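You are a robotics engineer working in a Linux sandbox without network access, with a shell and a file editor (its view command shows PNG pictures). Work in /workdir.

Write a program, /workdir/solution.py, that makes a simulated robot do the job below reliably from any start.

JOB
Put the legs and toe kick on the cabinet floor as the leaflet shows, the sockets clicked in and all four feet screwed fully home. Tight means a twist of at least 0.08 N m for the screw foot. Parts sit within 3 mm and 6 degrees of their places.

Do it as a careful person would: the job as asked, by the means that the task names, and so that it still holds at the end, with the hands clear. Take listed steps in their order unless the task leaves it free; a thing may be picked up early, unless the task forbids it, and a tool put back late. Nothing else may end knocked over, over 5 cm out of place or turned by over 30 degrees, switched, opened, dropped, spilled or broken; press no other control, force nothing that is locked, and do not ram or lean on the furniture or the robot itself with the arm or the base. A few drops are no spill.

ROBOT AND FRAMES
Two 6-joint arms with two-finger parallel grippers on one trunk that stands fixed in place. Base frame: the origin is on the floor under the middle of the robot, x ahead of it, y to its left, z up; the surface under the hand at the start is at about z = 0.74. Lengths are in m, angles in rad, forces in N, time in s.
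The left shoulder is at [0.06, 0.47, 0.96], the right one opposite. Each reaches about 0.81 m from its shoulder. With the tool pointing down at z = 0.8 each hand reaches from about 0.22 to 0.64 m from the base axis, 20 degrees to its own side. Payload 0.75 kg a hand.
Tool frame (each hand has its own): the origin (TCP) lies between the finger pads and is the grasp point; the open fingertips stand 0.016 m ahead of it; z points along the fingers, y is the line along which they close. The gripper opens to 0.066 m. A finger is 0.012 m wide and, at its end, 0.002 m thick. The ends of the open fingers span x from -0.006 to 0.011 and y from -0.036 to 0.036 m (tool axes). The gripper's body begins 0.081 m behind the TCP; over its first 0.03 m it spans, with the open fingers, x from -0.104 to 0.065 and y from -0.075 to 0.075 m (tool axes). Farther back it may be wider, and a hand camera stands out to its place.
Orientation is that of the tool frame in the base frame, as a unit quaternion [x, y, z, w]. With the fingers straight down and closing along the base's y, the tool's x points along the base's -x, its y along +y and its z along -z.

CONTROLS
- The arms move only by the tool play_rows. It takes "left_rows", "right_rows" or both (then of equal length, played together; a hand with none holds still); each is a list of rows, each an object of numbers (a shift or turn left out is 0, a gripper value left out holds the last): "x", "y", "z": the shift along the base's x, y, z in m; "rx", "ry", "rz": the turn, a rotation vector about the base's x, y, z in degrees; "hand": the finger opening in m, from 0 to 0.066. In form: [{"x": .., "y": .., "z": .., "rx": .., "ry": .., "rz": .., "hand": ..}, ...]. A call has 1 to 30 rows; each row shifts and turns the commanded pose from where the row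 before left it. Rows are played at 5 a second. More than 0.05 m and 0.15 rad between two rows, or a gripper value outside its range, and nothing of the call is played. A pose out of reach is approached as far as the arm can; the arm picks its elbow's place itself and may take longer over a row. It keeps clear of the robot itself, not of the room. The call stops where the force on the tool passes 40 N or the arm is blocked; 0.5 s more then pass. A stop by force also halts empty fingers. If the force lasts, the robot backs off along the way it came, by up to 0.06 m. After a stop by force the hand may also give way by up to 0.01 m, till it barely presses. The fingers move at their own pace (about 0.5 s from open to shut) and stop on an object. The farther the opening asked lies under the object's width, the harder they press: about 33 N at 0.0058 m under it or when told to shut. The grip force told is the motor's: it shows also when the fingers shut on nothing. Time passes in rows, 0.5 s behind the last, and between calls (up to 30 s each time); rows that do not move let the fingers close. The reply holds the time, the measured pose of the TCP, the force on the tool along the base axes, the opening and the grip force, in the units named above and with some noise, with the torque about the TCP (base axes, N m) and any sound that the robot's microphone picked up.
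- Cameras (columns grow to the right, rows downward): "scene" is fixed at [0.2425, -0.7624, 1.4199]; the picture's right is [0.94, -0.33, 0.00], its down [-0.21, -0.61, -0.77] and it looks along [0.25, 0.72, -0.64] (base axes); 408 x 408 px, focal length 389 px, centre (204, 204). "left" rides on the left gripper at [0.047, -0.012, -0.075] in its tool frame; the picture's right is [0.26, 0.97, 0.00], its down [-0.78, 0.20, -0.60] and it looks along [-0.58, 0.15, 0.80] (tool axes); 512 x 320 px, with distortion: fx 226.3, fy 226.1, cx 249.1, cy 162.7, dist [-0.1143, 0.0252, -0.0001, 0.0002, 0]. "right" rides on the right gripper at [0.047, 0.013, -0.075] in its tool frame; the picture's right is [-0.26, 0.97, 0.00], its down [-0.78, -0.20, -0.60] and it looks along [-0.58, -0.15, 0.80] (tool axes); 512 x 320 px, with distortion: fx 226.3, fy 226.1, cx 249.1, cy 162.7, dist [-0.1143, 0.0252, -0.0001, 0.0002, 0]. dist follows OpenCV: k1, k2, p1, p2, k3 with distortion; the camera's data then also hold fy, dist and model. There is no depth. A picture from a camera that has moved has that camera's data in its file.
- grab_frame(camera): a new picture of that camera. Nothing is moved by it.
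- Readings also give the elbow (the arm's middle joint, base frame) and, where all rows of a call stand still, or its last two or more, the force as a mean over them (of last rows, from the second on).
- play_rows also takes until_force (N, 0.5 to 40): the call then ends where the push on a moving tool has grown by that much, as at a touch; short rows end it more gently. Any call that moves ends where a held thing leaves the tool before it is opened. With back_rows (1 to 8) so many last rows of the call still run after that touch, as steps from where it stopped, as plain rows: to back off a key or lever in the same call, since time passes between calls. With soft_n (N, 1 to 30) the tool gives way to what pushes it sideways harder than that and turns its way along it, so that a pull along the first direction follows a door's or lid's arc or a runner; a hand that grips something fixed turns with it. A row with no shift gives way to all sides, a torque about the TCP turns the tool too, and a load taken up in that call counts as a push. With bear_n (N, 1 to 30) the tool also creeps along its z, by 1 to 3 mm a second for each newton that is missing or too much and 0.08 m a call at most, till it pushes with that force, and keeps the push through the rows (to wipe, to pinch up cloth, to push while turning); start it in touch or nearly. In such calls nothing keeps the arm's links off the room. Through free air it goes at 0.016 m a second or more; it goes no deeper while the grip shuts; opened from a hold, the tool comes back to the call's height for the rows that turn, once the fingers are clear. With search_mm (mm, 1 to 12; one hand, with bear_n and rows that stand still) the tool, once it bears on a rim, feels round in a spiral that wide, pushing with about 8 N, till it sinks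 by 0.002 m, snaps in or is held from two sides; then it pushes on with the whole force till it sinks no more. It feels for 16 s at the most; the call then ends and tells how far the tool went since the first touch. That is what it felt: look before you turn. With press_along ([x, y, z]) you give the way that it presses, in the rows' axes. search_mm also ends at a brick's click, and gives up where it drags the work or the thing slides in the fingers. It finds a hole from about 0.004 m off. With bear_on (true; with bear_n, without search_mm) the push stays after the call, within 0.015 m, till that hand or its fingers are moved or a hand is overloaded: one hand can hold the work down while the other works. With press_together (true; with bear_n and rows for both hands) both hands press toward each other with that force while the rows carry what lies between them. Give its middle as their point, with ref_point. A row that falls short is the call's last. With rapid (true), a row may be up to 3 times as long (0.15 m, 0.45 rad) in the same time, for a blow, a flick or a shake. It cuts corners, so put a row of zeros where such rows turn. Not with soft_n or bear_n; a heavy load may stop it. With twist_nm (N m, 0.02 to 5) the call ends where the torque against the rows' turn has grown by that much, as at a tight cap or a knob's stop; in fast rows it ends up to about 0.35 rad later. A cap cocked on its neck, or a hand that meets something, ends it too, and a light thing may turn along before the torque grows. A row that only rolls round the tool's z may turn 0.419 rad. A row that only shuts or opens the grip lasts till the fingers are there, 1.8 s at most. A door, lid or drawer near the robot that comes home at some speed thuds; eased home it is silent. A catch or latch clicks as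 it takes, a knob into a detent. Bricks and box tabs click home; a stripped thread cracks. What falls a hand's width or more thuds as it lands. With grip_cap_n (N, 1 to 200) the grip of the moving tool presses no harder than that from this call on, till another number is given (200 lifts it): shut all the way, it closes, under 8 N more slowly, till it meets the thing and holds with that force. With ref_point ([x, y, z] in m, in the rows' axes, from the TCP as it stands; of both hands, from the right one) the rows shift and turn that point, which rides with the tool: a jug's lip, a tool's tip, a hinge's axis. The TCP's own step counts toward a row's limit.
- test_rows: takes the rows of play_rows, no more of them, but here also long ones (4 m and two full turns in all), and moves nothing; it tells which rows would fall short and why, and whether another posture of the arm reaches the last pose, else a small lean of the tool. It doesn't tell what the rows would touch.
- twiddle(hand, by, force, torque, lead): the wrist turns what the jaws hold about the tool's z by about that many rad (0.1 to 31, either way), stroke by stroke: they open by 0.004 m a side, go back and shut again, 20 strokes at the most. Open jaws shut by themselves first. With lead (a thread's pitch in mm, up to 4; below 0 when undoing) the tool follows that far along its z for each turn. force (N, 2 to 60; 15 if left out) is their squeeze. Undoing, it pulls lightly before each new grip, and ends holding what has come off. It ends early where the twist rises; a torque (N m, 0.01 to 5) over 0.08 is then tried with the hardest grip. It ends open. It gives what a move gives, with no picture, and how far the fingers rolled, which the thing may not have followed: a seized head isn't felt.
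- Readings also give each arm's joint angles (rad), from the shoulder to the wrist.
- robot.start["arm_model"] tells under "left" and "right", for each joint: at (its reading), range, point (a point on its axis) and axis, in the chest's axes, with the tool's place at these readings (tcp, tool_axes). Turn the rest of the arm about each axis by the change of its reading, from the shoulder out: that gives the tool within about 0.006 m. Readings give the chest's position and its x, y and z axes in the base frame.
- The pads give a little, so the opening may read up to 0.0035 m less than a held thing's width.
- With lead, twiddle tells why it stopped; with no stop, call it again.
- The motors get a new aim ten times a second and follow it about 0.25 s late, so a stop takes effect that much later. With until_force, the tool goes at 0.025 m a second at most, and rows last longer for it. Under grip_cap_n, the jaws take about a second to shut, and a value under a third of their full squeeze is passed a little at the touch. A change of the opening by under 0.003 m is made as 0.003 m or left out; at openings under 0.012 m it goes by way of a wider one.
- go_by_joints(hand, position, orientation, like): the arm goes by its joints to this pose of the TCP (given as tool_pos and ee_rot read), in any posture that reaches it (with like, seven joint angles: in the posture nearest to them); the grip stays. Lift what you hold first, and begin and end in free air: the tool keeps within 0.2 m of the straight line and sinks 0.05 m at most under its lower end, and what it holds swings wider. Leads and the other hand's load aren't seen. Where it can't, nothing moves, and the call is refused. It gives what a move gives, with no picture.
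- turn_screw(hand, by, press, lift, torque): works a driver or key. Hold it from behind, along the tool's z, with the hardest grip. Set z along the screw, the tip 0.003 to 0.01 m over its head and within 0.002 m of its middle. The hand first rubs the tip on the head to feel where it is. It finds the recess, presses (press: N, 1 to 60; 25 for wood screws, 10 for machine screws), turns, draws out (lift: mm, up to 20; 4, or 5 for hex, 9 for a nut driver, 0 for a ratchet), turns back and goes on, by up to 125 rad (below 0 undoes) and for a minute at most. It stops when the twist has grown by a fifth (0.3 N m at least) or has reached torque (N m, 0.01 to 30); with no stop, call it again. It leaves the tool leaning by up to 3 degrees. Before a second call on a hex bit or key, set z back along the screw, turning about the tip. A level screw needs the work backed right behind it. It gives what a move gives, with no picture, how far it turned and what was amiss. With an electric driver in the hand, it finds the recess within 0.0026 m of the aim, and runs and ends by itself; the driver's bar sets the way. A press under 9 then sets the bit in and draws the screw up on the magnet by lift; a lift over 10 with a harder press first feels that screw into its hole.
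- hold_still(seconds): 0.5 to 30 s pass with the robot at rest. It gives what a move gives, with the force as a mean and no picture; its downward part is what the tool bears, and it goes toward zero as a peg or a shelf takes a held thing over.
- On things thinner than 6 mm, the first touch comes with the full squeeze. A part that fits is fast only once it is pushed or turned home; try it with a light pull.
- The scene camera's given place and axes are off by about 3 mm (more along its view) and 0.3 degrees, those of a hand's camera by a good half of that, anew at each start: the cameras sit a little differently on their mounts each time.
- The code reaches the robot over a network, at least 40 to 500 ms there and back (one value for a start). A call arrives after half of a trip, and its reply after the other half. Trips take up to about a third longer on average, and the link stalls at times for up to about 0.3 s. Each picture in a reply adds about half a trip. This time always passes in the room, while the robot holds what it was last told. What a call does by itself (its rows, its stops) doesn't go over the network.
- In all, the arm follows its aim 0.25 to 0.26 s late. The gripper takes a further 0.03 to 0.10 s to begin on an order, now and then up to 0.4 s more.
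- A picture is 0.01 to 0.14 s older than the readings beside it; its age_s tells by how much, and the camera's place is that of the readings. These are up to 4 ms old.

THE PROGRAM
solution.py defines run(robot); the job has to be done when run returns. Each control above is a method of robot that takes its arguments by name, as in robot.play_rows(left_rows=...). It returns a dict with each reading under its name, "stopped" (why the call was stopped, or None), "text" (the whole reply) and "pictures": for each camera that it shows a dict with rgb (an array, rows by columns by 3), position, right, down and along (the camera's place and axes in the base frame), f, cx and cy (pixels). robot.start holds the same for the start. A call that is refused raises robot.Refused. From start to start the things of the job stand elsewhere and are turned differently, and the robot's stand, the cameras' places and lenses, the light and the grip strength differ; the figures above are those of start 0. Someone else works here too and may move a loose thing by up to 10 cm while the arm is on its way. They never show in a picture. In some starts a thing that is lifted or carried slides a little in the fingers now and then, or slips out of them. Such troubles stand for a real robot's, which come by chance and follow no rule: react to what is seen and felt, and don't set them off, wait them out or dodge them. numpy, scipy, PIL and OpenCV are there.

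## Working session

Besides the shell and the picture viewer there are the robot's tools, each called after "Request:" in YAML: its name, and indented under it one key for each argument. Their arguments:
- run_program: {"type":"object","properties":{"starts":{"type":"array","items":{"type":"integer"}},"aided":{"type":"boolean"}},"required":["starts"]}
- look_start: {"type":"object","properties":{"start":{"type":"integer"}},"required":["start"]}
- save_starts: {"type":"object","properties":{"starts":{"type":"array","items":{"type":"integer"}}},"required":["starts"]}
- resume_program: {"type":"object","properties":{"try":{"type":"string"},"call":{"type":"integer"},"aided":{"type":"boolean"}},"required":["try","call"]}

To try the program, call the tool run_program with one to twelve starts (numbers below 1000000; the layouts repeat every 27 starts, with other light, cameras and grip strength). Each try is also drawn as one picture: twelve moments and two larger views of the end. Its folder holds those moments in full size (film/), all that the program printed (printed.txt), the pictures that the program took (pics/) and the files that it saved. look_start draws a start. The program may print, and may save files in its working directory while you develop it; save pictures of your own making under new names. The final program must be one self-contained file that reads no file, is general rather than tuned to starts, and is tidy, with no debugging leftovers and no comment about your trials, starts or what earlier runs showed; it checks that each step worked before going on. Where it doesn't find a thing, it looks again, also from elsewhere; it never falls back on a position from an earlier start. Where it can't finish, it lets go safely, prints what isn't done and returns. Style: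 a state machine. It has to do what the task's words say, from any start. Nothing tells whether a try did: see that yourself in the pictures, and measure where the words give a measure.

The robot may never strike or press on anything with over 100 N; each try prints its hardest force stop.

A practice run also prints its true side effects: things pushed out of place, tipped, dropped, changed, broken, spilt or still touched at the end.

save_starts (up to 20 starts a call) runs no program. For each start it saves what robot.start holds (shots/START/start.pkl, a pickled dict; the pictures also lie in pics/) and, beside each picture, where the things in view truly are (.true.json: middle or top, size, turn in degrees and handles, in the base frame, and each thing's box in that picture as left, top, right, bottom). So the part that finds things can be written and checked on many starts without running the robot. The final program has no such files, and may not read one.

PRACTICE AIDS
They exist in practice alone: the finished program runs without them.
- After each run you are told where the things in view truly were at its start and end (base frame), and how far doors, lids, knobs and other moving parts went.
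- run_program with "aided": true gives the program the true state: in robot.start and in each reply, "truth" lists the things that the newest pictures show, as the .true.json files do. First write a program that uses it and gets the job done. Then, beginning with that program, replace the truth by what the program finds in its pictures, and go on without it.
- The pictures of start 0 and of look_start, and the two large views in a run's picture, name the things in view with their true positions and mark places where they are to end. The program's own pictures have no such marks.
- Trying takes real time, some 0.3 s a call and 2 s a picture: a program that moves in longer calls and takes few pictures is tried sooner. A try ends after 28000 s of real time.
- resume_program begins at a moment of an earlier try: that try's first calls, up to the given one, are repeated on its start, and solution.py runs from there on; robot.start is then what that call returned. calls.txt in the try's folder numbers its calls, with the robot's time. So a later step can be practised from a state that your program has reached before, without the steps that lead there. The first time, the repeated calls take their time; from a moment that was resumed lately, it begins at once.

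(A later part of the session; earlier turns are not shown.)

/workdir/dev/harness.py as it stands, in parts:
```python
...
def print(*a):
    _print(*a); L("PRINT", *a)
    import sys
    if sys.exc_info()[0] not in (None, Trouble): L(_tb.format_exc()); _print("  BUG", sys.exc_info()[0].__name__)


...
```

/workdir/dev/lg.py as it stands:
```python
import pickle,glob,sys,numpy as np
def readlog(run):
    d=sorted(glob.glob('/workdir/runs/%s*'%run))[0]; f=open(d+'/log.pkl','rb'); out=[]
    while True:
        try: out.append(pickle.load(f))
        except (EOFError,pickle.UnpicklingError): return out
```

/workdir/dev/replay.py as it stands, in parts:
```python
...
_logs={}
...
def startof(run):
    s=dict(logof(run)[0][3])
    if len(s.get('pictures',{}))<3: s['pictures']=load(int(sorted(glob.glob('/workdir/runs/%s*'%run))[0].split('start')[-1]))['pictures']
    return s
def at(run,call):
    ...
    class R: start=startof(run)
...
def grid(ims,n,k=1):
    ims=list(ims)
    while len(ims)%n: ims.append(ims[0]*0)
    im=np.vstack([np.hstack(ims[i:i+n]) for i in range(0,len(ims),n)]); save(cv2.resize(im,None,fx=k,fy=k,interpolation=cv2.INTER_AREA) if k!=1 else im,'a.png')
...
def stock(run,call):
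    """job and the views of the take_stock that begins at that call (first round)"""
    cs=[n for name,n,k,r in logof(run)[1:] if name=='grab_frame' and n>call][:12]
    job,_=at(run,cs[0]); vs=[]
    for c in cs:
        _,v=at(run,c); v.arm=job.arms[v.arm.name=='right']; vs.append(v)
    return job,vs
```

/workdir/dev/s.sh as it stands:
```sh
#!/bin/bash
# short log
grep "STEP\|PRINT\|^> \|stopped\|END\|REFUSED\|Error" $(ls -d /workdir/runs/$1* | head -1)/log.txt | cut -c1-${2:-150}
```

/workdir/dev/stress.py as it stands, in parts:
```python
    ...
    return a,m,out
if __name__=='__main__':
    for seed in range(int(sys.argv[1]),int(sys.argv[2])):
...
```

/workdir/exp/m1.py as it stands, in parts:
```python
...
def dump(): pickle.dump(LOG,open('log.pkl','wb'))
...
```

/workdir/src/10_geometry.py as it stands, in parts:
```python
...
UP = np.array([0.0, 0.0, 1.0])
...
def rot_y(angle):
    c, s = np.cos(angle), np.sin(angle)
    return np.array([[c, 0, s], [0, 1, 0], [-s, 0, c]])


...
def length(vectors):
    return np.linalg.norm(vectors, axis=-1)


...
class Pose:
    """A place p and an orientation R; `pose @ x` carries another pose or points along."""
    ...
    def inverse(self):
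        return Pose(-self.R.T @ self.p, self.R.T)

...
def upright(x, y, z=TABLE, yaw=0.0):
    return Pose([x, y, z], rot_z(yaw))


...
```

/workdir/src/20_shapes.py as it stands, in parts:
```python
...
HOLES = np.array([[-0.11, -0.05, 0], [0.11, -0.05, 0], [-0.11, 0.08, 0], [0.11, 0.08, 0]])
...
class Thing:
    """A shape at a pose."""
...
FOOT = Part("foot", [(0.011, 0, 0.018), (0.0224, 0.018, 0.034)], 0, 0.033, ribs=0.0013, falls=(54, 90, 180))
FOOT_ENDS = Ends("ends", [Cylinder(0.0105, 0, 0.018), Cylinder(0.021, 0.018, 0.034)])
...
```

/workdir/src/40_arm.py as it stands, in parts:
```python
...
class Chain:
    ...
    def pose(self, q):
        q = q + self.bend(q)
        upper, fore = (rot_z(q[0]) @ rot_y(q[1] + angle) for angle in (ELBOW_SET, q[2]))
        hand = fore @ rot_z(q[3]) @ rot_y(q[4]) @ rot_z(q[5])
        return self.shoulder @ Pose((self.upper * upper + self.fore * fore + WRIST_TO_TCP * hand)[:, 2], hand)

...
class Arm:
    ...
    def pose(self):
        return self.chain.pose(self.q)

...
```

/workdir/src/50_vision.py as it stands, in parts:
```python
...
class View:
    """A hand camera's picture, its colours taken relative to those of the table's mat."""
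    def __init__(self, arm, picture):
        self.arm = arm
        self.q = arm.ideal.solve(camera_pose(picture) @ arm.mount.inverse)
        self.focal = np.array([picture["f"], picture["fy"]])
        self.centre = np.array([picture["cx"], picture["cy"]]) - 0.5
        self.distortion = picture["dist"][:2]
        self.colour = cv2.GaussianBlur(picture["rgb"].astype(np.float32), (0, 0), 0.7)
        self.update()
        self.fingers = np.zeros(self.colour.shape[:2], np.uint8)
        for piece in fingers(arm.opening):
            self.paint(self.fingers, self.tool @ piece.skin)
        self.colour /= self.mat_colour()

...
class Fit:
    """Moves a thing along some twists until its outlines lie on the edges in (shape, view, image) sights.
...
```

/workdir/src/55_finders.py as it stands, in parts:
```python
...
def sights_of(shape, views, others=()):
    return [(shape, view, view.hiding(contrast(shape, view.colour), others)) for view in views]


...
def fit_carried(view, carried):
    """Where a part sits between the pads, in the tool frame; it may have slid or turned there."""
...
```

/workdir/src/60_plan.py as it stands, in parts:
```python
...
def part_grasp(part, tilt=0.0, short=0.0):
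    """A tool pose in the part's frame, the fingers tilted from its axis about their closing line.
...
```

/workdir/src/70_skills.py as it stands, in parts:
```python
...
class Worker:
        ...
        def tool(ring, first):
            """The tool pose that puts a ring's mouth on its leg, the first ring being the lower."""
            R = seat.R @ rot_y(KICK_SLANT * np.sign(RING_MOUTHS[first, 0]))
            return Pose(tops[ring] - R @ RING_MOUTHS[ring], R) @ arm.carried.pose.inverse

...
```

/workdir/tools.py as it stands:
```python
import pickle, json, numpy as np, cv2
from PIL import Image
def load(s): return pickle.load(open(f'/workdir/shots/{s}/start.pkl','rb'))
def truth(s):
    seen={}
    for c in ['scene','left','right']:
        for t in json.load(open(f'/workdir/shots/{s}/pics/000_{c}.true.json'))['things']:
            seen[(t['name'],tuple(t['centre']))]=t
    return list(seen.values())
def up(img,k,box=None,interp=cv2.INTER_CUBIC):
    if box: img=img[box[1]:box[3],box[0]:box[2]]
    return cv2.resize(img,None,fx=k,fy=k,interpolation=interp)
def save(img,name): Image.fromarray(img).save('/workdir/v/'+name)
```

```bash
cd /workdir && awk '/insert R 3 #671/,/STEP RECOVER call 745/' runs/058_start69/log.txt | grep -v "^ *\(play_rows\|grab\)" | cut -c1-220 | head -70
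```

```text
> insert R 3 #671
  #672 t1887 r 29  p [ 459.5 -119.4  902.6] F [-16.6 -14.8  -2.7] M [ 16. -26.   1.] o45.8 
  =fit_carried#673 <[ 3.   0.7 33.4] y119.8 l0.9>
  =fit_floor#673 <[377.8  -9.9 739.7] y-91.8 l0.2> share 0.94 n 286
  #674 t1890 r 4  p [ 458.1 -118.1  890.1] F [-5.9 -6.2  1.4] M [ 16. -28.   4.] o45.8 
    #675 t1891 r 3  p [ 457.2 -118.3  888.4] F [3.  3.1 4.6] M [-26.  12.   7.] o45.8 
  =settle#675 0.8
    #676 t1893 r 4  p [ 456.7 -118.   883.5] F [4.  3.  6.3] M [-21.  34.  -6.] o45.8 
    #677 t1895 r 4  p [ 456.9 -118.5  879.9] F [-2.3 -0.1  6. ] M [-24.  28.   1.] o45.8 
    #678 t1897 r 4  p [ 458.3 -116.9  879.7] F [ 8.5  8.4 14.6] M [-18.  45.   0.] o45.8 
  =lower#678 8.5
  > push_home R <[ 454.3 -119.6  872.2] y-63.4 l0.9> 8.5 #678
    = False
  #679 t1899 r 4  p [ 460.3 -116.6  881. ] F [-2.8 -3.6 -2.6] M [-23.  16.   5.] o45.8 
  #680 t1900 r 4  p [ 456.5 -119.7  888.9] F [-1.3 -1.  -9.4] M [ 34. -24.   6.] o45.8 
  #681 t1903 r 9  p [ 459. -118.  900.] F [6.7 5.5 5.2] M [-25.  30.  -2.] o45.8 
  =fit_carried#682 <[ 3.6  0.5 33.3] y119.8 l1.6>
  =fit_floor#682 <[378.2  -9.8 739.6] y-91.8 l0.2> share 0.97 n 291
  #683 t1906 r 4  p [ 457.8 -118.5  893.2] F [-0.2  2.1  4.5] M [-30.  20.  -2.] o45.8 
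    #684 t1908 r 3  p [ 457.7 -119.2  887.3] F [4.9 6.  6.3] M [-28.  24.  -2.] o45.8 
  =settle#684 0.5
    #685 t1909 r 4  p [ 457.3 -119.   882.5] F [1.9 1.1 5.4] M [-28.  16.  -2.] o45.8 
    #686 t1911 r 4  p [ 458.6 -117.8  879.6] F [3.3 3.7 9.7] M [-23.  26.  -2.] o45.8 
    #687 t1913 r 4  p [ 459.3 -116.1  879.3] F [14.2 13.3 14.9] M [-15.  41.  -1.] o45.8 
  =lower#687 8.5
  > push_home R <[ 454.5 -119.4  871.9] y-63.4 l1.6> 8.5 #687
    = False
  #688 t1915 r 4  p [ 460.6 -115.3  884. ] F [-14.8 -13.8  -4.1] M [ 29. -25.  -2.] o45.8 
  #689 t1917 r 4  p [ 457.9 -119.3  889.6] F [ 4.   3.2 -6.5] M [14. -4.  2.] o45.8 
  #690 t1919 r 9  p [ 457.9 -118.3  899.2] F [ -9.1 -10.3  -1.5] M [ 31. -26.   3.] o45.8 
  =fit_carried#691 <[ 3.7  0.6 32.6] y119.8 l1.9>
  =fit_floor#691 <[378.1  -9.7 739.7] y-91.8 l0.2> share 0.96 n 265
  #692 t1922 r 4  p [ 458.  -117.6  891.5] F [-2.2 -1.6  3.3] M [-23.  11.  -4.] o45.8 
    #693 t1924 r 3  p [ 458.4 -119.5  886.3] F [5.1 4.4 6.2] M [-19.  35.  -3.] o45.8 
    #694 t1925 r 3  p [ 457.4 -118.8  884.7] F [1.2 1.3 3.4] M [-27.  16.  -3.] o45.8 
  =settle#694 0.8
    #695 t1927 r 4  p [ 457.7 -118.3  880.3] F [-6.6 -5.2  1.3] M [ 0. -9.  1.] o45.8 
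    #696 t1929 r 4  p [ 458.7 -117.   879.6] F [2.9 3.1 9.1] M [-25.  25.  -4.] o45.8 
  =lower#696 9.5
  > push_home R <[ 454.5 -119.   871.3] y-63.2 l2.0> 9.5 #696
    = False
  #697 t1931 r 4  p [ 460.4 -115.7  884.5] F [-14.4 -12.8  -3.3] M [ 33. -24.   1.] o45.8 
  #698 t1932 r 4  p [ 457.9 -118.6  890.3] F [ 2.6  2.7 -7.5] M [16. -9. -1.] o45.8 
  #699 t1935 r 9  p [ 458.8 -118.6  899.7] F [5.5 5.1 5.3] M [-31.  19.   2.] o45.8 
  =fit_carried#700 <[ 4.1  0.5 32.8] y119.8 l2.7>
  =fit_floor#700 <[377.9  -9.7 739.7] y-91.8 l0.2> share 0.95 n 286
  #701 t1938 r 4  p [ 457.1 -119.1  892. ] F [-1.  -1.1  3.9] M [-29.  23.  -4.] o45.8 
    #702 t1940 r 3  p [ 458.  -119.   887.7] F [1.8 2.3 5.7] M [-35.  24.  -1.] o45.8 
  =settle#702 0.8
    #703 t1941 r 4  p [ 457.2 -119.4  882.6] F [-1.2 -1.1  4. ] M [-25.  18.  -1.] o45.8 
    #704 t1943 r 4  p [ 458.  -118.   879.2] F [5.5 5.6 9.5] M [-25.  27.   0.] o45.8 
    #705 t1945 r 4  p [ 458.4 -117.6  879. ] F [ 7.6  7.8 14.3] M [-3. 55. -3.] o45.8 
  =lower#705 8.7
  > push_home R <[ 454.8 -120.   871.5] y-63.8 l2.7> 8.7 #705
    = False
  #706 t1947 r 4  p [ 459.3 -116.3  882.5] F [-1.4 -1.1  0.1] M [-24.  30.  -2.] o45.8 
  #707 t1949 r 4  p [ 458.6 -118.7  894.9] F [-6.1 -5.  -7.2] M [ 37. -26.   4.] o45.8 
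  #708 t1951 r 9  p [ 457.1 -119.1  893.6] F [2.8 1.7 5. ] M [-25.  33.   1.] o45.8 
  =fit_carried#709 <[ 4.   0.6 32.8] y119.8 l3.2>
  =fit_floor#709 <[378.1  -9.9 739.8] y-91.8 l0.2> share 0.98 n 274
  #710 t1954 r 3  p [ 456.9 -118.5  891.1] F [10.   9.9 -0.9] M [-10.  -2.  -2.] o45.8 
    #711 t1955 r 3  p [ 456.2 -120.3  885.7] F [3.8 4.5 5.7] M [-20.  34.   4.] o45.8 
    #712 t1957 r 3  p [ 457.7 -120.2  886.9] F [-14.3 -12.3   0.2] M [  0. -16.   1.] o45.8 
  =settle#712 1.8
    #713 t1959 r 4  p [ 456.3 -118.5  883.3] F [2.2 1.1 4.5] M [-27.  16.   4.] o45.8 
    #714 t1960 r 4  p [ 456.4 -118.2  879.5] F [8.3 7.5 9.4] M [-19.  24.   3.] o45.8 
    #715 t1962 r 4  p [ 456.2 -116.9  879.2] F [14.3 11.6 16.6] M [-25.  53.   2.] o45.8 
  =lower#715 8.7
  > push_home R <[ 453.2 -119.7  871.8] y-63.6 l3.1> 8.7 #715
    = False
```

```bash
cd /workdir && cat > /tmp/a.py <<'E'
exec(open('/workdir/dev/replay.py').read())
for call in (542,755,923,984,1015):
    job,vs=stock('058',call)
    tr=[t for v in vs for t in (v.truth or []) if 'foot' in t.get('name','')]
    seen={}
    for t in tr: seen[t['name']]=t
    print(call,[(k,np.round(np.array(t.get('middle',t.get('top')))*1000).tolist(),t.get('tilt')) for k,t in seen.items()])
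print(seen)
E
python /tmp/a.py 2>&1 | cut -c1-900
```

```text
Traceback (most recent call last):
  File "/tmp/a.py", line 7, in <module>
    print(call,[(k,np.round(np.array(t.get('middle',t.get('top')))*1000).tolist(),t.get('tilt')) for k,t in seen.items()])
                            ~~~~~~~~~~~~~~~~~~~~~~~~~~~~~~~~~~~~~~^~~~~
TypeError: unsupported operand type(s) for *: 'NoneType' and 'int'
```

```bash
cd /workdir && cat > /tmp/a.py <<'E'
exec(open('/workdir/dev/replay.py').read())
job,v=at('058',673)
for t in v.truth: print({k:(np.round(np.array(x)*1000).tolist() if k in('middle','top','size','centre','center') else x) for k,x in t.items() if k!='box'})
ims=[]
for c in (666,673,682,748,823):
    try:
        job,v=at('058',c)
        ims.append((255*np.clip(v.colour/2.6,0,1)**.6).astype(np.uint8)); print(c,v.n)
    except Exception as e: print(c,e)
grid(ims[:4],2,1.5)
E
python /tmp/a.py 2>&1 | cut -c1-400
```

```text
{'name': 'cabinet floor', 'centre': [382.0, -13.0, 749.0], 'size': [304.0, 240.0, 18.0], 'yaw': -92.0, 'tilt': 0, 'foot_top_z': [0.74, 0.758]}
{'name': 'cabinet leg', 'centre': [466.0, 94.0, 806.0], 'size': [32.0, 32.0, 85.0], 'yaw': -153.0, 'tilt': 0, 'foot_top_z': [0.763, 0.848]}
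{'name': 'cabinet leg', 'centre': [336.0, 98.0, 806.0], 'size': [32.0, 32.0, 85.0], 'yaw': -179.0, 'tilt': 0, 'foot_top_z': [0.763, 0.848]}
{'name': 'cabinet leg', 'centre': [329.0, -122.0, 806.0], 'size': [32.0, 32.0, 85.0], 'yaw': 151.0, 'tilt': 0, 'foot_top_z': [0.763, 0.848]}
{'name': 'cabinet leg', 'centre': [458.0, -126.0, 806.0], 'size': [32.0, 32.0, 85.0], 'yaw': -87.0, 'tilt': 0, 'foot_top_z': [0.763, 0.848]}
{'name': 'toe kick', 'centre': [323.0, -11.0, 799.0], 'size': [304.0, 64.0, 82.0], 'yaw': -92.0, 'tilt': 0, 'foot_top_z': [0.758, 0.84]}
{'name': 'leg socket', 'centre': [466.0, 94.0, 768.0], 'size': [56.0, 56.0, 41.0], 'yaw': -11.0, 'tilt': 0, 'foot_top_z': [0.747, 0.788]}
{'name': 'leg socket', 'centre': [336.0, 98.0, 768.0], 'size': [56.0, 56.0, 41.0], 'yaw': 121.0, 'tilt': 0, 'foot_top_z': [0.747, 0.788]}
{'name': 'leg socket', 'centre': [329.0, -122.0, 768.0], 'size': [56.0, 56.0, 41.0], 'yaw': -167.0, 'tilt': 0, 'foot_top_z': [0.747, 0.788]}
{'name': 'leg socket', 'centre': [458.0, -126.0, 768.0], 'size': [56.0, 56.0, 41.0], 'yaw': -71.0, 'tilt': 0, 'foot_top_z': [0.747, 0.788]}
{'name': 'screw foot', 'centre': [447.0, -412.0, 759.0], 'size': [48.0, 48.0, 34.0], 'yaw': 45.0, 'tilt': 55, 'foot_top_z': [0.726, 0.791]}
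{'name': 'screw foot', 'centre': [535.0, -484.0, 759.0], 'size': [48.0, 48.0, 34.0], 'yaw': -71.0, 'tilt': 54, 'foot_top_z': [0.721, 0.796]}
{'name': 'screw foot', 'centre': [600.0, -223.0, 764.0], 'size': [48.0, 48.0, 34.0], 'yaw': 4.0, 'tilt': 90, 'foot_top_z': [0.736, 0.793]}
{'name': 'screw foot', 'centre': [461.0, -124.0, 887.0], 'size': [48.0, 48.0, 34.0], 'yaw': 15.0, 'tilt': 1, 'foot_top_z': [0.87, 0.905]}
{'name': 'leaflet', 'centre': [876.0, -170.0, 873.0], 'size': [420.0, 193.0, 265.0], 'yaw': -86.0, 'tilt': 0, 'foot_top_z': [0.74, 1.005]}
666 666
673 673
682 682
748 'NoneType' object has no attribute 'colour'
823 817
```

View /workdir/v/a.png

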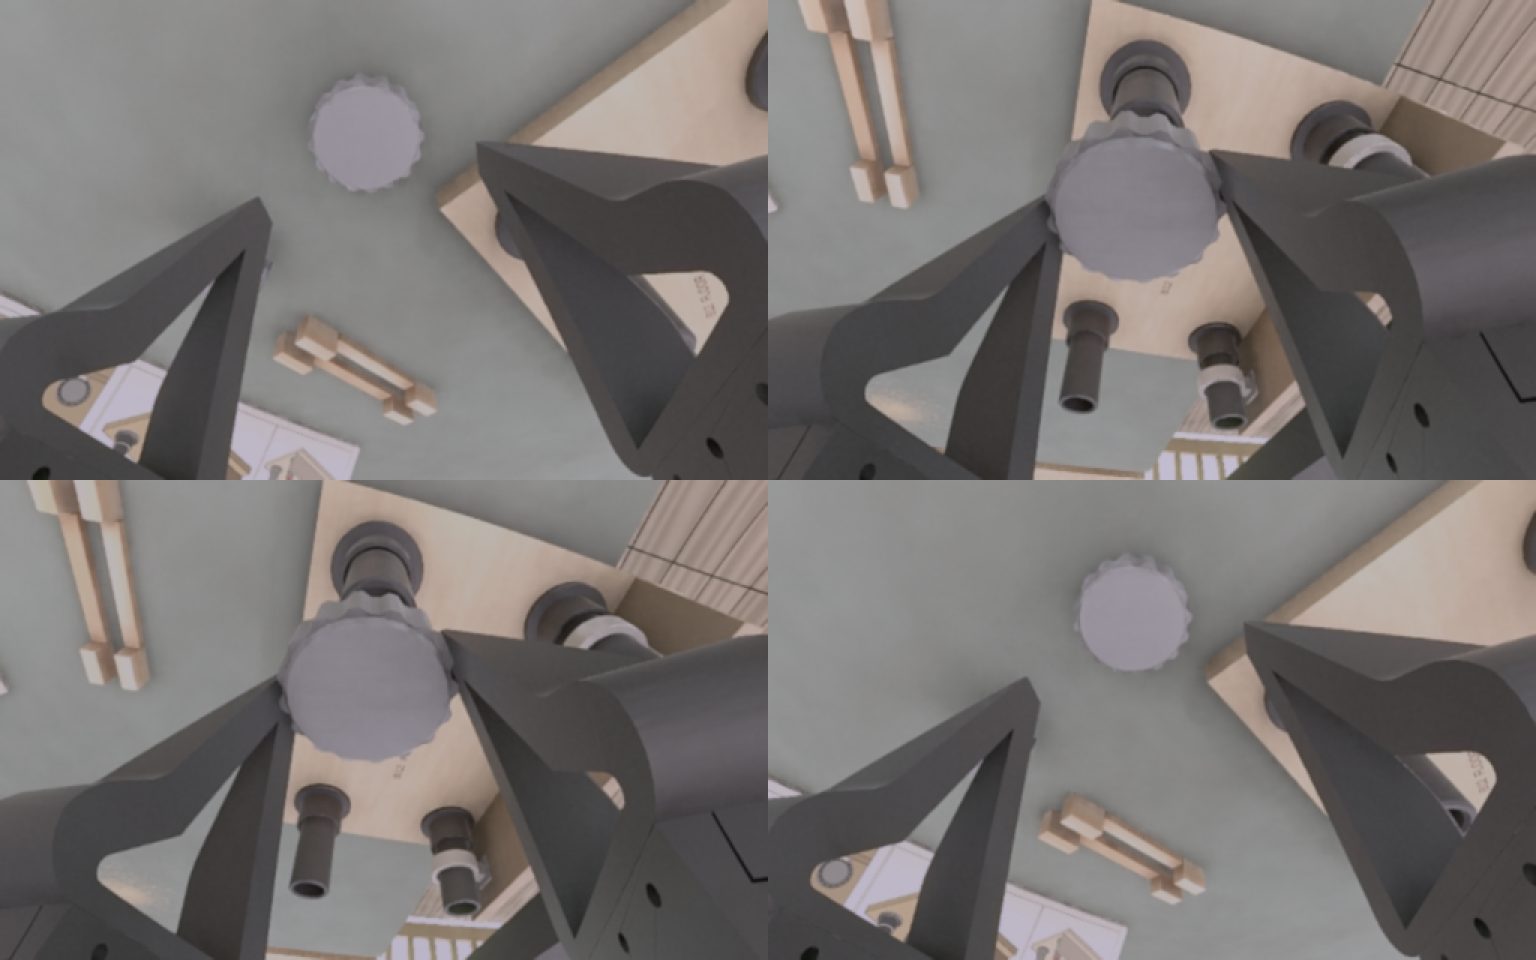

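```bash
cd /workdir && cat > /tmp/a.py <<'E'
exec(open('/workdir/dev/replay.py').read())
import re
txt=open('runs/058_start69/log.txt').read()
for c in (673,682,691,700,709,718,727,736,824,869,908):
    m=re.search(r'=fit_carried#(%d|%d|%d) <\[(.*?)\] y(.*?) l(.*?)>'%(c-1,c,c+1),txt)
    if not m: print(c,'none'); continue
    c=int(m[1]); job,v=at('058',c)
    car=np.array(m[2].split(),float)/1000
    f=re.search(r'=fit_floor#%d <\[(.*?)\] y(.*?) l(.*?)>'%c,txt)
    fl=upright(*np.array(f[1].split(),float)/1000,np.radians(float(f[2])))
    foot=max((t for t in v.truth if t['name']=='screw foot' and t['centre'][2]>.86),key=lambda t:t['centre'][2])
    leg=min((t for t in v.truth if t['name']=='cabinet leg'),key=lambda t:length(np.subtract(t['centre'],foot['centre'])))
    bel=v.tool@(car*1); hole=min(fl@HOLES,key=lambda h:length(h-bel))
    mid=v.tool@(car+[0,0,-.017])
    print(c,'believed',(mid-hole)[:2]*1000,'true',np.subtract(foot['centre'],leg['centre'])[:2]*1000,'tilt',foot['tilt'],'carried',car*1000,m[4],'tool x',v.tool.R[:2,0],'tool lean',180-np.degrees(v.tool.lean))
E
python /tmp/a.py 2>&1 | cut -c1-400
```

```text
673 believed [3.1 1. ] true [3. 2.] tilt 1 carried [ 3.   0.7 33.4] 0.9 tool x [ 0.4 -0.9] tool lean 1.0084256968162322
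682 believed [2.7 1.4] true [2. 3.] tilt 0 carried [ 3.6  0.5 33.3] 1.6 tool x [ 0.4 -0.9] tool lean 0.8116752692358205
691 believed [1.5 1.2] true [1. 3.] tilt 0 carried [ 3.7  0.6 32.6] 1.9 tool x [ 0.4 -0.9] tool lean 0.38234191828965436
700 believed [2.6 0.5] true [2. 3.] tilt 1 carried [ 4.1  0.5 32.8] 2.7 tool x [ 0.4 -0.9] tool lean 0.9191736431634752
709 believed [ 0.8 -0.1] true [-1.  2.] tilt 0 carried [ 4.   0.6 32.8] 3.2 tool x [ 0.4 -0.9] tool lean 0.3511334682784195
719 believed [2.2 2. ] true [0. 4.] tilt 1 carried [ 4.2  0.7 32.8] 3.6 tool x [ 0.4 -0.9] tool lean 0.9294785487127797
728 believed [1.5 0.1] true [1. 2.] tilt 0 carried [ 4.2  0.7 32.6] 4.0 tool x [ 0.4 -0.9] tool lean 0.33768536880560873
737 believed [2.4 1. ] true [1. 4.] tilt 1 carried [ 4.7  0.8 32.4] 4.5 tool x [ 0.4 -0.9] tool lean 0.8225823313882472
824 believed [-0.2  2.2] true [1. 2.] tilt 1 carried [ 0.9  1.3 33.4] 0.4 tool x [ 0.4 -0.9] tool lean 0.6616616306255878
869 believed [0.1 0.1] true [0. 1.] tilt 0 carried [ 1.4  0.3 33.1] 0.0 tool x [-0.9 -0.4] tool lean 0.21938278656909915
908 believed [-2.2  0.1] true [-1. -2.] tilt 0 carried [ 0.5  0.8 31.5] 0.2 tool x [-0.9  0.4] tool lean 0.2578682201986169
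```

```bash
cd /workdir && ls runs | tail -60 | tr '\n' ' '; cat > /tmp/a.py <<'E'
import re,glob,collections
st=collections.defaultdict(collections.Counter)
for d in sorted(glob.glob('/workdir/runs/0[45]*')):
    try: t=open(d+'/log.txt').read()
    except: continue
    part=None;n=0;cur=None
    def flush():
        if cur and n: 
            st[cur][n]+=1
            if n>=4: print(d[-12:],cur,n,call)
    for l in t.split('\n'):
        if l.startswith('> '):
            flush(); cur=None;n=0
            m=re.match(r'> pick . (\w+)@',l)
            if m: part=m[1]
            if l.startswith('> insert'): cur=part; call=l.split('#')[-1]
        elif '> push_home' in l: n+=1
    flush()
for k,c in st.items(): print(k,sorted(c.items()))
E
python /tmp/a.py; grep -n "search_mm" -r src* runs/*/solution.py | cut -c1-150 | awk -F: '{print $1}' | uniq | head
```

```text
040_start9 041_start8 042_start16 042_start18 042_start19 042_start20 042_start21 042_start22 042_start23 042_start25 042_start27 042_start31 042_start32 042_start42 043_start21 044_start28 044_start29 044_start38 044_start43 044_start44 044_start48 044_start51 044_start53 045_start28 046_start29 047_start38 048_start43 049_start44 050_start48 051_start51 052_start53 053_start44 054_start54 054_start55 054_start56 054_start57 054_start58 054_start59 054_start60 054_start61 054_start62 054_start63 054_start64 054_start65 055_start54 056_start66 056_start67 056_start68 056_start69 056_start70 056_start71 056_start72 056_start73 056_start74 056_start75 056_start76 056_start77 057_start66 057_start69 058_start69 /042_start23 leg 4 267
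/042_start31 leg 4 262
/054_start56 socket 5 164
/057_start66 foot 8 633
/058_start69 foot 8 671
socket [(1, 182), (2, 1), (5, 1)]
leg [(1, 167), (2, 13), (3, 2), (4, 2)]
foot [(1, 137), (2, 4), (3, 1), (8, 2)]
```

```bash
cd /workdir && sed -n '/^class Arm/,$p' src/40_arm.py
```

```text
class Arm:
    """One arm: its readings, and moves that allow for the sag and friction of its joints."""

    def __init__(self, robot, name):
        self.robot, self.name = robot, name
        self.side = 1 if name == "left" else -1
        self.ideal = self.chain = Chain(self.side)
        self.heard, self.mat = "", None
        self.carried = None  # a Thing whose pose is in the tool frame
        self.note(robot.start)
        self.mount = self.ideal.pose(self.q).inverse @ camera_pose(robot.start["pictures"][name])
        self.aim, self.lead = self.q - sag(self.q), np.zeros(6)
        self.adrift = True   # the commanded pose is not known exactly, as after a stop

    def note(self, reply):
        self.q = self.ideal.solve(Pose(reply[self.name + "_tool_pos"],
                                       Rotation.from_quat(reply[self.name + "_ee_rot"]).as_matrix()))
        self.opening = reply[self.name + "_opening"]
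        self.force = np.array(reply.get(self.name + "_mean force", reply[self.name + "_contact_force"]))
        self.heard += " ".join(line for line in reply["text"].split("\n") if "heard" in line)

    @property
    def pose(self):
        return self.chain.pose(self.q)

    @property
    def body(self):
        """Points on the hand and its load, in the tool frame."""
        if not self.carried:
            return hand_shape(OPEN).skin
        return np.vstack([hand_shape(round(self.opening, 3)).skin, self.carried.skin])

    def camera_on(self, chain):
        """The camera's pose in the tool frame."""
        return self.mount.nudged(chain.errors[17:])

    def stance(self, place, tilt=0.0):
        """Tool pose at a place, fingers down but tilted away from the shoulder."""
        away = place - self.chain.shoulder.p
        return Pose(place, rot_z(np.arctan2(away[1], away[0])) @ rot_y(-tilt) @ DOWN)

    def viewpoint(self, target, height, tilt, spin, lean=0):
        """A tool pose at a height from which the camera sees a spot of the table past the fingers.

        The angles are in degrees and mirrored for the right arm; the tilt grows until the arm reaches.
        """
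        target = np.array([*target[:2], TABLE])
        twist = rot_x(np.radians(lean * self.side)) @ rot_z(np.radians(-spin * self.side))
        for angle in np.radians(np.arange(tilt, 70, 5)):
            R = self.stance(target, angle).R @ twist
            eye, sight = R @ self.mount.p, R @ self.mount.R @ [0, -0.3, 1]
            pose = Pose(target - eye - sight * (TABLE - height - eye[2]) / sight[2], R)
            if self.chain.joints(pose, ELBOW_ON_THE_WAY) is not None:
                return pose
        return None

    def engage(self):
        """Command a known pose, which all later rows count from."""
        self.aim, self.lead, self.adrift = self.q - sag(self.q), np.zeros(6), False
        pose = self.ideal.pose(self.aim)
        self.note(self.robot.go_by_joints(hand=self.name, position=pose.p.tolist(),
                                          orientation=Rotation.from_matrix(pose.R).as_quat().tolist()))

    def play(self, aims, hand=None, rest=0, **options):
        """Command these joint aims one after another; returns why that was stopped, if it was."""
        steps, last = [], self.aim
        for aim in aims:
            way = self.ideal.pose(last).way_to(self.ideal.pose(aim))
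            turn = 0.13 if abs(aim - last)[:5].any() else 0.3
            count = 1 + int(max(length(way[:3]) / 0.04, length(way[3:]) / turn, abs(aim - last).max() / turn))
            steps += list(np.linspace(last, aim, count + 1)[1:])
            last = aim
        if rest:
            steps += [self.ideal.solve(self.ideal.pose(last).shifted(QUIVER))] + [last] * rest
        for first in range(0, len(steps), 30):
            rows = []
            for aim in steps[first:first + 30]:
                way = self.ideal.pose(self.aim).way_to(self.ideal.pose(aim))
                rows.append(dict(zip(("x", "y", "z", "rx", "ry", "rz"), np.r_[way[:3], np.degrees(way[3:])].tolist())))
                lead = self.lead + aim + sag(aim) - self.aim - sag(self.aim)
                self.aim, self.lead = aim, np.clip(lead, -stiction(aim), stiction(aim))
            if hand is not None:
                rows[0]["hand"] = float(hand)
            reply = self.robot.play_rows(**{self.name + "_rows": rows}, **options)
            self.note(reply)
            if reply["stopped"]:
                self.aim, self.lead, self.adrift = self.q.copy(), np.zeros(6), True
            if self.carried and self.opening < self.carried.shape.grip_width - 0.006:
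                lost, self.carried = self.carried, None
                raise Trouble(f"the {lost.shape.name} slipped out of the {self.name} hand")
            if reply["stopped"]:
                return reply["stopped"]
        return None

    def stairs(self, path):
        """The path as (joints, heading), with shoulder and elbow taking turns where the arm is stretched.

        There their friction reads as a force that stops the arm, unless both bear the same way:
        up (heading -1) or down (1). Small changes of the elbow, which hardly shift the tool, are left out.
        """
        def with_arm(q, shoulder, elbow):
            moved = np.r_[q[0], shoulder, elbow, q[3:]]
            return self.chain.solve(self.chain.pose(q).shifted(self.chain.wrist(moved) - self.chain.wrist(q)))

        steps = [(self.q, 0)]
        for q in path:
            last = steps[-1][0]
            if min(last[2], q[2]) > ELBOW_STRETCHED - 0.02:
                steps.append((q, 0))
                continue
            if abs(q - last)[2] < 0.03:
                q = with_arm(q, q[1] + (q - last)[2] / 2, last[2])
            marks = np.linspace(last, q, 2 + int(abs(q - last)[2] / 0.08))
            for before, after in zip(marks, marks[1:]):
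                corner = with_arm(after, *np.minimum(before, after)[1:3])
                for heading, start, end in ((-1, before, corner), (1, corner, after)):
                    if (way := abs(end - start)[1:3].max()) > 0.0015:
                        steps += [steps[-1]] + [(start, heading)] * 2 if steps[-1][1] != heading else []
                        steps += [(step, heading) for step in np.linspace(start, end, 2 + int(way / 0.025))[1:]]
            steps.append((q, steps[-1][1]))
        return steps[1:]

    def follow(self, path, **options):
        """Bring the joints themselves along a path, by aims that lead them."""
        aims, last, aim, lead = [], self.q, self.aim, self.lead
        for q, heading in self.stairs(path):
            moves = abs(q - last) > 0.0015
            needed = np.where(moves, np.sign(q - last) * stiction(q), lead)
            if heading:
                needed[1:3] = heading * np.where(moves, stiction(q), np.maximum(heading * lead, 0.6 * stiction(q)))[1:3]
            aim = aim + (q - last) * moves + 0.85 * (needed - lead) - (sag(q) - sag(last))
            aims.append(aim)
            last, lead = np.where(moves, q, last), needed
        stopped = self.play(aims, **options)
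        if not stopped:
            self.lead = lead
        return stopped

    def line(self, start, goal, step=0.02):
        """Joint path for a straight way of the tool, or None if part of it is out of reach."""
        way = start.way_to(goal)
        count = 1 + int(max(length(way[:3]) / step, length(way[3:]) / 0.12))
        path = [self.chain.joints(start.nudged(way * (i + 1) / count)) for i in range(count)]
        return None if any(q is None for q in path) else path

    def move(self, goal, step=0.02, **options):
        path = self.line(self.pose, goal, step)
        if path is None:
            raise Trouble(f"the {self.name} arm does not reach a pose")
        return self.follow(path, **options)

    def settle(self, goal, tip=(0, 0, 0), within=0.0012, tries=4):
        """Correct until a tip on the tool is where the goal puts it; returns the miss.

        The joints do not take small steps well, so a slight lean is accepted to spare them.
        """
        tip = Pose(tip)
        weights = np.array([1, 1, 0.4] + [0.04 + 0.4 * length(tip.p[:2])] * 3)
        for left in range(tries, -1, -1):
            miss = weights * (self.pose @ tip).way_to(goal @ tip)
            if length(miss) < within or not left:
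                return length(miss)
            slopes = weights[:, None] * self.chain.slopes(self.q, tip)
            step = np.linalg.solve(slopes.T @ slopes + np.diag(RELUCTANCE ** 2), slopes.T @ miss)
            self.follow([self.q + step], rest=1)

    def lower(self, goal, tip, stride=0.005):
        """Steer a tip straight down, step by step, until it is held up; returns the height that is left."""
        def height():
            return (self.pose @ tip - goal @ tip)[2]

        while (before := height()) > 0.0015:
            step = min(stride, before + 0.001)
            R = self.pose.nudged(0.3 * self.pose.way_to(goal)).R
            if self.move(Pose(goal @ tip + (before - step) * UP - R @ tip, R), step=0.003, rest=1):
                break
            if before - height() < 0.25 * step:
                break
        return height()

    def set_fingers(self, opening):
        self.play([], hand=opening, rest=3)

    def press(self, force):
        """Press straight down with about this force, from where the tool is; 0 eases off."""
        give = -self.chain.slopes(self.q)[2] / STIFFNESS
        lead = np.sign(give * force) * stiction(self.q) * (abs(give) > 2e-4)
        return self.play([self.q - sag(self.q) + give * force + lead], rest=2)

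    def roll(self, angle):
        """Turn the last joint alone to this reading."""
        return self.play([np.r_[self.aim[:5], angle]])

    def turn_pressing(self, force, rolls, twist):
        """Push along the fingers while the last joint goes through these readings, or until it meets a twist."""
        return self.press(0.7 * force) or self.play([self.aim] * 3 + [np.r_[self.aim[:5], roll] for roll in rolls],
                                                    bear_n=force, twist_nm=twist)
```

```bash
cd /workdir && dev/s.sh 057_start66 160 | sed -n '/#6[0-9][0-9]/,$p' | head -30; awk '/insert . . #633/,/STEP /' runs/057_start66/log.txt | grep "fit_carried\|lower#\|settle#" | cut -c1-120 | paste - - - | head; cat > /tmp/b.py <<'E'
exec(open('/workdir/dev/replay.py').read())
import re,sys
def rows(run):
    d=sorted(glob.glob('/workdir/runs/%s*'%run))[0]
    txt=open(d+'/log.txt').read()
    for m in re.finditer(r'=fit_carried#(\d+) <\[(.*?)\] y(.*?) l(.*?)>\n\s*=fit_floor#\d+ <\[(.*?)\] y(.*?) l(.*?)>',txt):
        c=int(m[1]); car=np.array(m[2].split(),float)/1000
        if not .028<car[2]<.038: continue
        job,v=at(run,c)
        if not v.truth: continue
        fl=upright(*np.array(m[5].split(),float)/1000,np.radians(float(m[6])))
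        feet=[t for t in v.truth if t['name']=='screw foot' and t['centre'][2]>.87]
        if not feet: continue
        foot=feet[0]
        leg=min((t for t in v.truth if t['name']=='cabinet leg'),key=lambda t:length(np.subtract(t['centre'],foot['centre'])))
        yield c,job,v,car,fl,foot,leg,float(m[4])
if __name__=='__main__':
  for c,job,v,car,fl,foot,leg,lean in rows(sys.argv[1]):
    bel=v.tool@car; hole=min(fl@HOLES,key=lambda h:length(h-bel))
    mid=v.tool@(car+[0,0,-.017])
    print(c,'believed',(mid-hole)[:2]*1000,'true',np.subtract(foot['centre'],leg['centre'])[:2]*1000,'tilt',foot['tilt'],leg['tilt'],'carried',car*1000,lean,'tool x',v.tool.R[:2,0],'tool lean %.1f'%(180-np.degrees(v.tool.lean)))
E
python /tmp/b.py 057_start66
```

```text
> pick R foot@<[ 528.8 -268.1  740.1] y0.0 l0.0> <[ 528.8 -268.1  773.1] y-156.5 l0.0> #603
> set_down R <[340.   0. 791.] y164.2 l0.0> <[340.   0. 758.] y0.0 l0.0> #611
STEP FEET call 620 t1400 cpu24
> pick L foot@<[340.   0. 758.] y0.0 l0.0> <[340.   0. 791.] y165.6 l0.0> #620
> insert L 0 #633
STEP FEET call 713 t1555 cpu25
> screw L 0 #713
    #755 t1643 l 20 {'bear_n': 17, 'twist_nm': 0.1} p [327.6 108.1 861.3] F [ 2.  -1.7  1.6] M [15. 17.  1.] o46.2 stopped in row 17 (left hand): the torque gre
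STEP FEET call 764 t1667 cpu26
> pick R foot@<[ 530.4 -396.4  739.6] y0.0 l0.0> <[ 530.4 -396.4  772.6] y-170.9 l0.0> #764
> set_down R <[340.   0. 791.] y179.2 l0.0> <[340.   0. 758.] y0.0 l0.0> #771
STEP FEET call 779 t1705 cpu27
> pick L foot@<[340.   0. 758.] y0.0 l0.0> <[340.   0. 791.] y-179.4 l0.0> #779
> insert L 2 #790
STEP FEET call 805 t1762 cpu27
> screw L 2 #805
    #853 t1858 l 20 {'bear_n': 17, 'twist_nm': 0.1} p [454.5  99.3 861.7] F [-12.6  13.7  -2.6] M [-30. -20.  -4.] o46.3 stopped in row 19 (left hand): the torq
    #855 t1862 l 15 {'bear_n': 21, 'twist_nm': 0.125} p [454.4 100.4 861.6] F [ 4.3 -3.8  2.9] M [-4. 19.  3.] o46.3 stopped in row 9 (left hand): the torque gr
STEP CHECK call 861 t1873 cpu28
> is_home [view,view] 0 #866
> is_home [view,view] 2 #866
> is_home [view,view] 1 #872
> is_home [view,view] 3 #872
END call 874 t1920 cpu28
  =fit_carried#635 <[-2.9 -0.  30.7] y165.8 l1.4>	  =settle#638 2.0	  =lower#641 8.0
  =fit_carried#645 <[-2.6  0.  29.9] y165.8 l1.8>	  =settle#647 1.0	  =lower#651 6.9
  =fit_carried#655 <[-2.8 -0.1 28.9] y165.8 l2.6>	  =settle#657 0.3	  =lower#660 8.2
  =fit_carried#664 <[-2.9 -0.1 28.6] y165.8 l3.4>	  =settle#666 0.4	  =lower#669 8.2
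  =fit_carried#673 <[-3.  -0.1 28.3] y165.7 l4.3>	  =settle#676 2.0	  =lower#679 7.7
  =fit_carried#683 <[-3.   0.1 28.1] y165.7 l5.0>	  =settle#685 0.7	  =lower#688 10.0
  =fit_carried#692 <[-3.3  0.3 28.1] y165.7 l5.9>	  =settle#695 0.9	  =lower#698 9.5
  =fit_carried#702 <[-3.9  0.4 28.4] y165.7 l6.6>	  =settle#704 1.1	  =lower#708 3.2
437 believed [-1.2  0. ] true [-1.  0.] tilt 1 0 carried [ 0.6 -0.3 32.1] 0.5 tool x [ 0.5 -0.9] tool lean 0.9
518 believed [-2.  -0.6] true [-1. -1.] tilt 0 0 carried [ 1.  -0.9 31.4] 0.4 tool x [-1.  -0.2] tool lean 0.4
635 believed [0.4 4.3] true [1. 4.] tilt 0 0 carried [-2.9 -0.  30.7] 1.4 tool x [-0.9  0.4] tool lean 1.0
645 believed [1.6 1. ] true [3. 0.] tilt 3 0 carried [-2.6  0.  29.9] 1.8 tool x [-0.9  0.4] tool lean 0.6
655 believed [0.8 0.5] true [3. 0.] tilt 11 0 carried [-2.8 -0.1 28.9] 2.6 tool x [-0.9  0.4] tool lean 0.5
664 believed [0.8 2.3] true [3. 1.] tilt 11 0 carried [-2.9 -0.1 28.6] 3.4 tool x [-0.9  0.4] tool lean 0.7
673 believed [1.4 2.2] true [3. 1.] tilt 12 0 carried [-3.  -0.1 28.3] 4.3 tool x [-0.9  0.4] tool lean 0.5
683 believed [0.4 1.6] true [3. 1.] tilt 12 0 carried [-3.   0.1 28.1] 5.0 tool x [-0.9  0.4] tool lean 0.9
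692 believed [0.5 2.2] true [2. 1.] tilt 12 0 carried [-3.3  0.3 28.1] 5.9 tool x [-0.9  0.4] tool lean 1.0
702 believed [1.4 1.3] true [1. 0.] tilt 13 0 carried [-3.9  0.4 28.4] 6.6 tool x [-0.9  0.4] tool lean 1.2
793 believed [ 0.6 -0.7] true [ 1. -1.] tilt 0 0 carried [-1.4 -0.3 32.1] 0.2 tool x [0.5 0.9] tool lean 0.5
```

```bash
cd /workdir && cat > dev/incar.py <<'E'
"""dataset of views of a foot held over its leg, with the truth"""
exec(open('/workdir/dev/replay.py').read())
import re
def rows(run):
    d=sorted(glob.glob('/workdir/runs/%s*'%run))[0]
    txt=open(d+'/log.txt').read()
    for m in re.finditer(r'=fit_carried#(\d+) <\[(.*?)\] y(.*?) l(.*?)>\n\s*=fit_floor#\d+ <\[(.*?)\] y(.*?) l(.*?)>',txt):
        c=int(m[1]); car=np.array(m[2].split(),float)/1000
        if not .026<car[2]<.0365: continue
        job,v=at(run,c)
        if not v.truth: continue
        fl=upright(*np.array(m[5].split(),float)/1000,np.radians(float(m[6])))
        feet=[t for t in v.truth if t['name']=='screw foot' and t['centre'][2]>.87]
        if not feet: continue
        foot=feet[0]
        leg=min((t for t in v.truth if t['name']=='cabinet leg'),key=lambda t:length(np.subtract(t['centre'],foot['centre'])))
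        hole=min(fl@HOLES,key=lambda h:length(h-v.tool@car))
        mid=hole+np.subtract(foot['centre'],leg['centre'])+[0,0,.0655]
        yield dict(run=run,c=c,colour=v.colour.astype(np.float16),fingers=v.fingers,tool=(v.tool.p,v.tool.R),pose=(v.pose.p,v.pose.R),focal=v.focal,centre=v.centre,distortion=v.distortion,mid=v.tool.inverse@mid,tilt=foot['tilt'],car=car,lean=float(m[4]),opening=v.arm.opening)
def view_of(r):
    v=View.__new__(View); v.colour=r['colour'].astype(np.float32); v.fingers=r['fingers']; v.tool=Pose(*r['tool']); v.pose=Pose(*r['pose'])
    v.focal,v.centre,v.distortion=r['focal'],r['centre'],r['distortion']; return v
if sys.argv[1:]==['make']:
    out=[]
    for d in sorted(glob.glob('/workdir/runs/05[4578]_*'))+sorted(glob.glob('/workdir/runs/044_*')):
        run=os.path.basename(d)
        try: out+=list(rows(run))
        except Exception as e: print(run,repr(e)[:100])
        _logs.clear()
    pickle.dump(out,open('/workdir/dev/incar.pkl','wb')); print(len(out))
E
time python dev/incar.py make; sed -n 130,150p src/50_vision.py
```

```text
76
        self.count = sure[abs(offsets - slopes @ step) < 1].sum()
        self.share = self.count / max(len(sure), 1)

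    def measure(self, sights, reach):
        found = []
        for shape, view, image in sights:
            points, normals = shape.outline(self.pose.inverse @ view.pose.p)
            points, normals = self.pose @ points, normals @ self.pose.R.T
            blur = max(shape.ribs * view.focal[0] / length(self.pose @ (shape.height * UP) - view.pose.p), 1)
            offsets, sure, scale = find_edges(view, image, points, normals, round(reach * blur ** 0.7))
            slopes = np.c_[normals, np.cross(points - self.pose.p, normals)] * scale[:, None]
            found.append(np.c_[slopes / blur, offsets / blur, sure][~np.isnan(sure)])
        found = np.vstack(found)
        return found[:, :6], found[:, 6], found[:, 7]


def best_fit(fits):
    return max(fits, key=lambda fit: fit.count)


def mean_seen(values, least=1):
real	0m3.029s
user	0m2.415s
sys	0m0.681s
```

```bash
cd /workdir && cat > /tmp/c.py <<'E'
exec(open('/workdir/dev/incar.py').read())
D=pickle.load(open('/workdir/dev/incar.pkl','rb'))
nom=part_grasp(FOOT).inverse
def variant(view,shapes,spread,starts,reaches=(10,6,4,2,2),prior=nom):
    x,y,z=view.tool.R.T; sights=sum((sights_of(s,[view]) for s in shapes),[]); best=None
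    for slide,turn in starts:
        guess=view.tool@Pose([0,0,slide],rot_y(turn))@prior
        twists=np.array([[*a,0,0,0] for a in (x,y,z)]+[[*np.cross(a,guess.p-view.tool.p),*a] for a in (x,y)])
        fit=Fit(sights,guess,twists,spread,reaches)
        if best is None or fit.share>best.share+.03: best=fit
    return view.tool.inverse@best.pose,best.share
def ev(name,f,show=False):
    E=[]
    for r in D:
        v=view_of(r); p,sh=f(v); mid=p@(0.017*UP); tilt=np.degrees(np.arctan2(p.R[0,2],-p.R[2,2]))
        E.append([*(mid-r['mid'])*1000,tilt,r['tilt'],sh,(p.p-r['mid'])[0]*1000])
        if show: print(r['run'],r['c'],np.array(E[-1]),'%.2f'%sh,r['mid']*1000)
    E=np.array(E); ok=E[:,4]<=1
    print(name,'mean',E[ok][:,[0,1,2,3,6]].mean(0),'sd',np.round(E[ok][:,[0,1,2,3,6]].std(0),2).tolist(),'max',abs(E[ok][:,[0,1,2,3,6]]).max(0),'share %.2f %.2f'%(E[:,5].mean(),E[:,5].min()),'\n    tilted',E[~ok,3],E[~ok,4],E[~ok,0])
if __name__=='__main__':
  ev('cur',lambda v:(fit_carried(v,Thing(FOOT,nom)),0))
  S=[(0,0),(0,.15),(0,-.15)]
  for sp in ((.002,.001,.002,.01,.03),(.003,.001,.003,.01,.1)):
    ev('foot %s'%(sp,),lambda v:variant(v,[FOOT],sp,S))
    ev('both %s'%(sp,),lambda v:variant(v,[FOOT,FOOT_ENDS],sp,S))
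    ev('ends %s'%(sp,),lambda v:variant(v,[FOOT_ENDS],sp,S))
E
python /tmp/c.py
```

```text
cur mean [0.9 0.1 0.5 0.1 0.9] sd [0.66, 0.62, 0.8, 0.49, 0.67] max [2.3 1.3 2.3 1.  2.2] share 0.00 0.00 
    tilted [-0.5  0.8  1.5  1.5  1.5  1.3  1.4  1.4] [ 3.  3. 11. 11. 12. 12. 12. 13.] [0.6 2.5 3.1 3.6 2.7 3.3 2.8 2. ]
foot (0.002, 0.001, 0.002, 0.01, 0.03) mean [ 1.   0.1  0.3 -0.4  1.1] sd [0.76, 0.62, 1.09, 3.92, 1.71] max [2.7 1.3 2.4 9.1 5. ] share 0.97 0.89 
    tilted [8.9 0.8 9.4 9.5 9.7 9.7 9.7 1.4] [ 3.  3. 11. 11. 12. 12. 12. 13.] [-0.6  2.5  2.2  2.7  2.3  2.8  2.   2. ]
both (0.002, 0.001, 0.002, 0.01, 0.03) mean [ 1.3  0.2 -1.3  0.8  1.1] sd [0.72, 0.57, 0.87, 1.27, 0.99] max [2.8 1.4 3.3 4.2 4. ] share 0.85 0.77 
    tilted [-1.8  2.8 10.5  9.6 10.5 10.   9.7 10.2] [ 3.  3. 11. 11. 12. 12. 12. 13.] [1.2 2.9 3.1 2.7 2.5 2.9 2.7 1.6]
ends (0.002, 0.001, 0.002, 0.01, 0.03) mean [ 1.8  0.1 -2.3  0.2  1.8] sd [1.32, 0.7, 1.35, 2.39, 1.97] max [4.8 1.5 5.3 8.3 5.8] share 0.79 0.60 
    tilted [-5.7  9.1 10.5  9.8 10.1 10.7 10.  10.2] [ 3.  3. 11. 11. 12. 12. 12. 13.] [3.7 0.1 3.3 3.  3.  2.7 2.6 1.7]
foot (0.003, 0.001, 0.003, 0.01, 0.1) mean [0.8 0.1 0.5 0.8 0.6] sd [0.82, 0.57, 1.11, 3.95, 1.77] max [ 2.5  1.3  2.8 10.2  4.6] share 0.96 0.88 
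    tilted [-2.4  7.6  8.3 11.1  9.   9.7  6.7 11.9] [ 3.  3. 11. 11. 12. 12. 12. 13.] [0.5 1.1 2.4 2.8 2.8 2.9 2.8 0.9]
both (0.003, 0.001, 0.003, 0.01, 0.1) mean [ 1.2  0.2 -1.3  1.2  0.9] sd [0.71, 0.56, 0.8, 0.77, 0.87] max [2.8 1.3 2.8 2.7 2.8] share 0.85 0.73 
    tilted [-1.8  3.4 10.9 10.5 11.3 10.1  9.   9.6] [ 3.  3. 11. 11. 12. 12. 12. 13.] [1.1 2.8 3.  3.6 3.2 3.2 3.1 1.9]
ends (0.003, 0.001, 0.003, 0.01, 0.1) mean [ 1.5  0.1 -2.   1.4  1.1] sd [1.08, 0.72, 1.22, 2.46, 1.58] max [ 4.3  1.5  5.3 16.4  5.4] share 0.80 0.67 
    tilted [-4.6 14.7 12.6 11.  16.4 12.9 10.3 11.2] [ 3.  3. 11. 11. 12. 12. 12. 13.] [3.  3.6 2.6 3.6 1.1 3.5 2.5 1.3]
```

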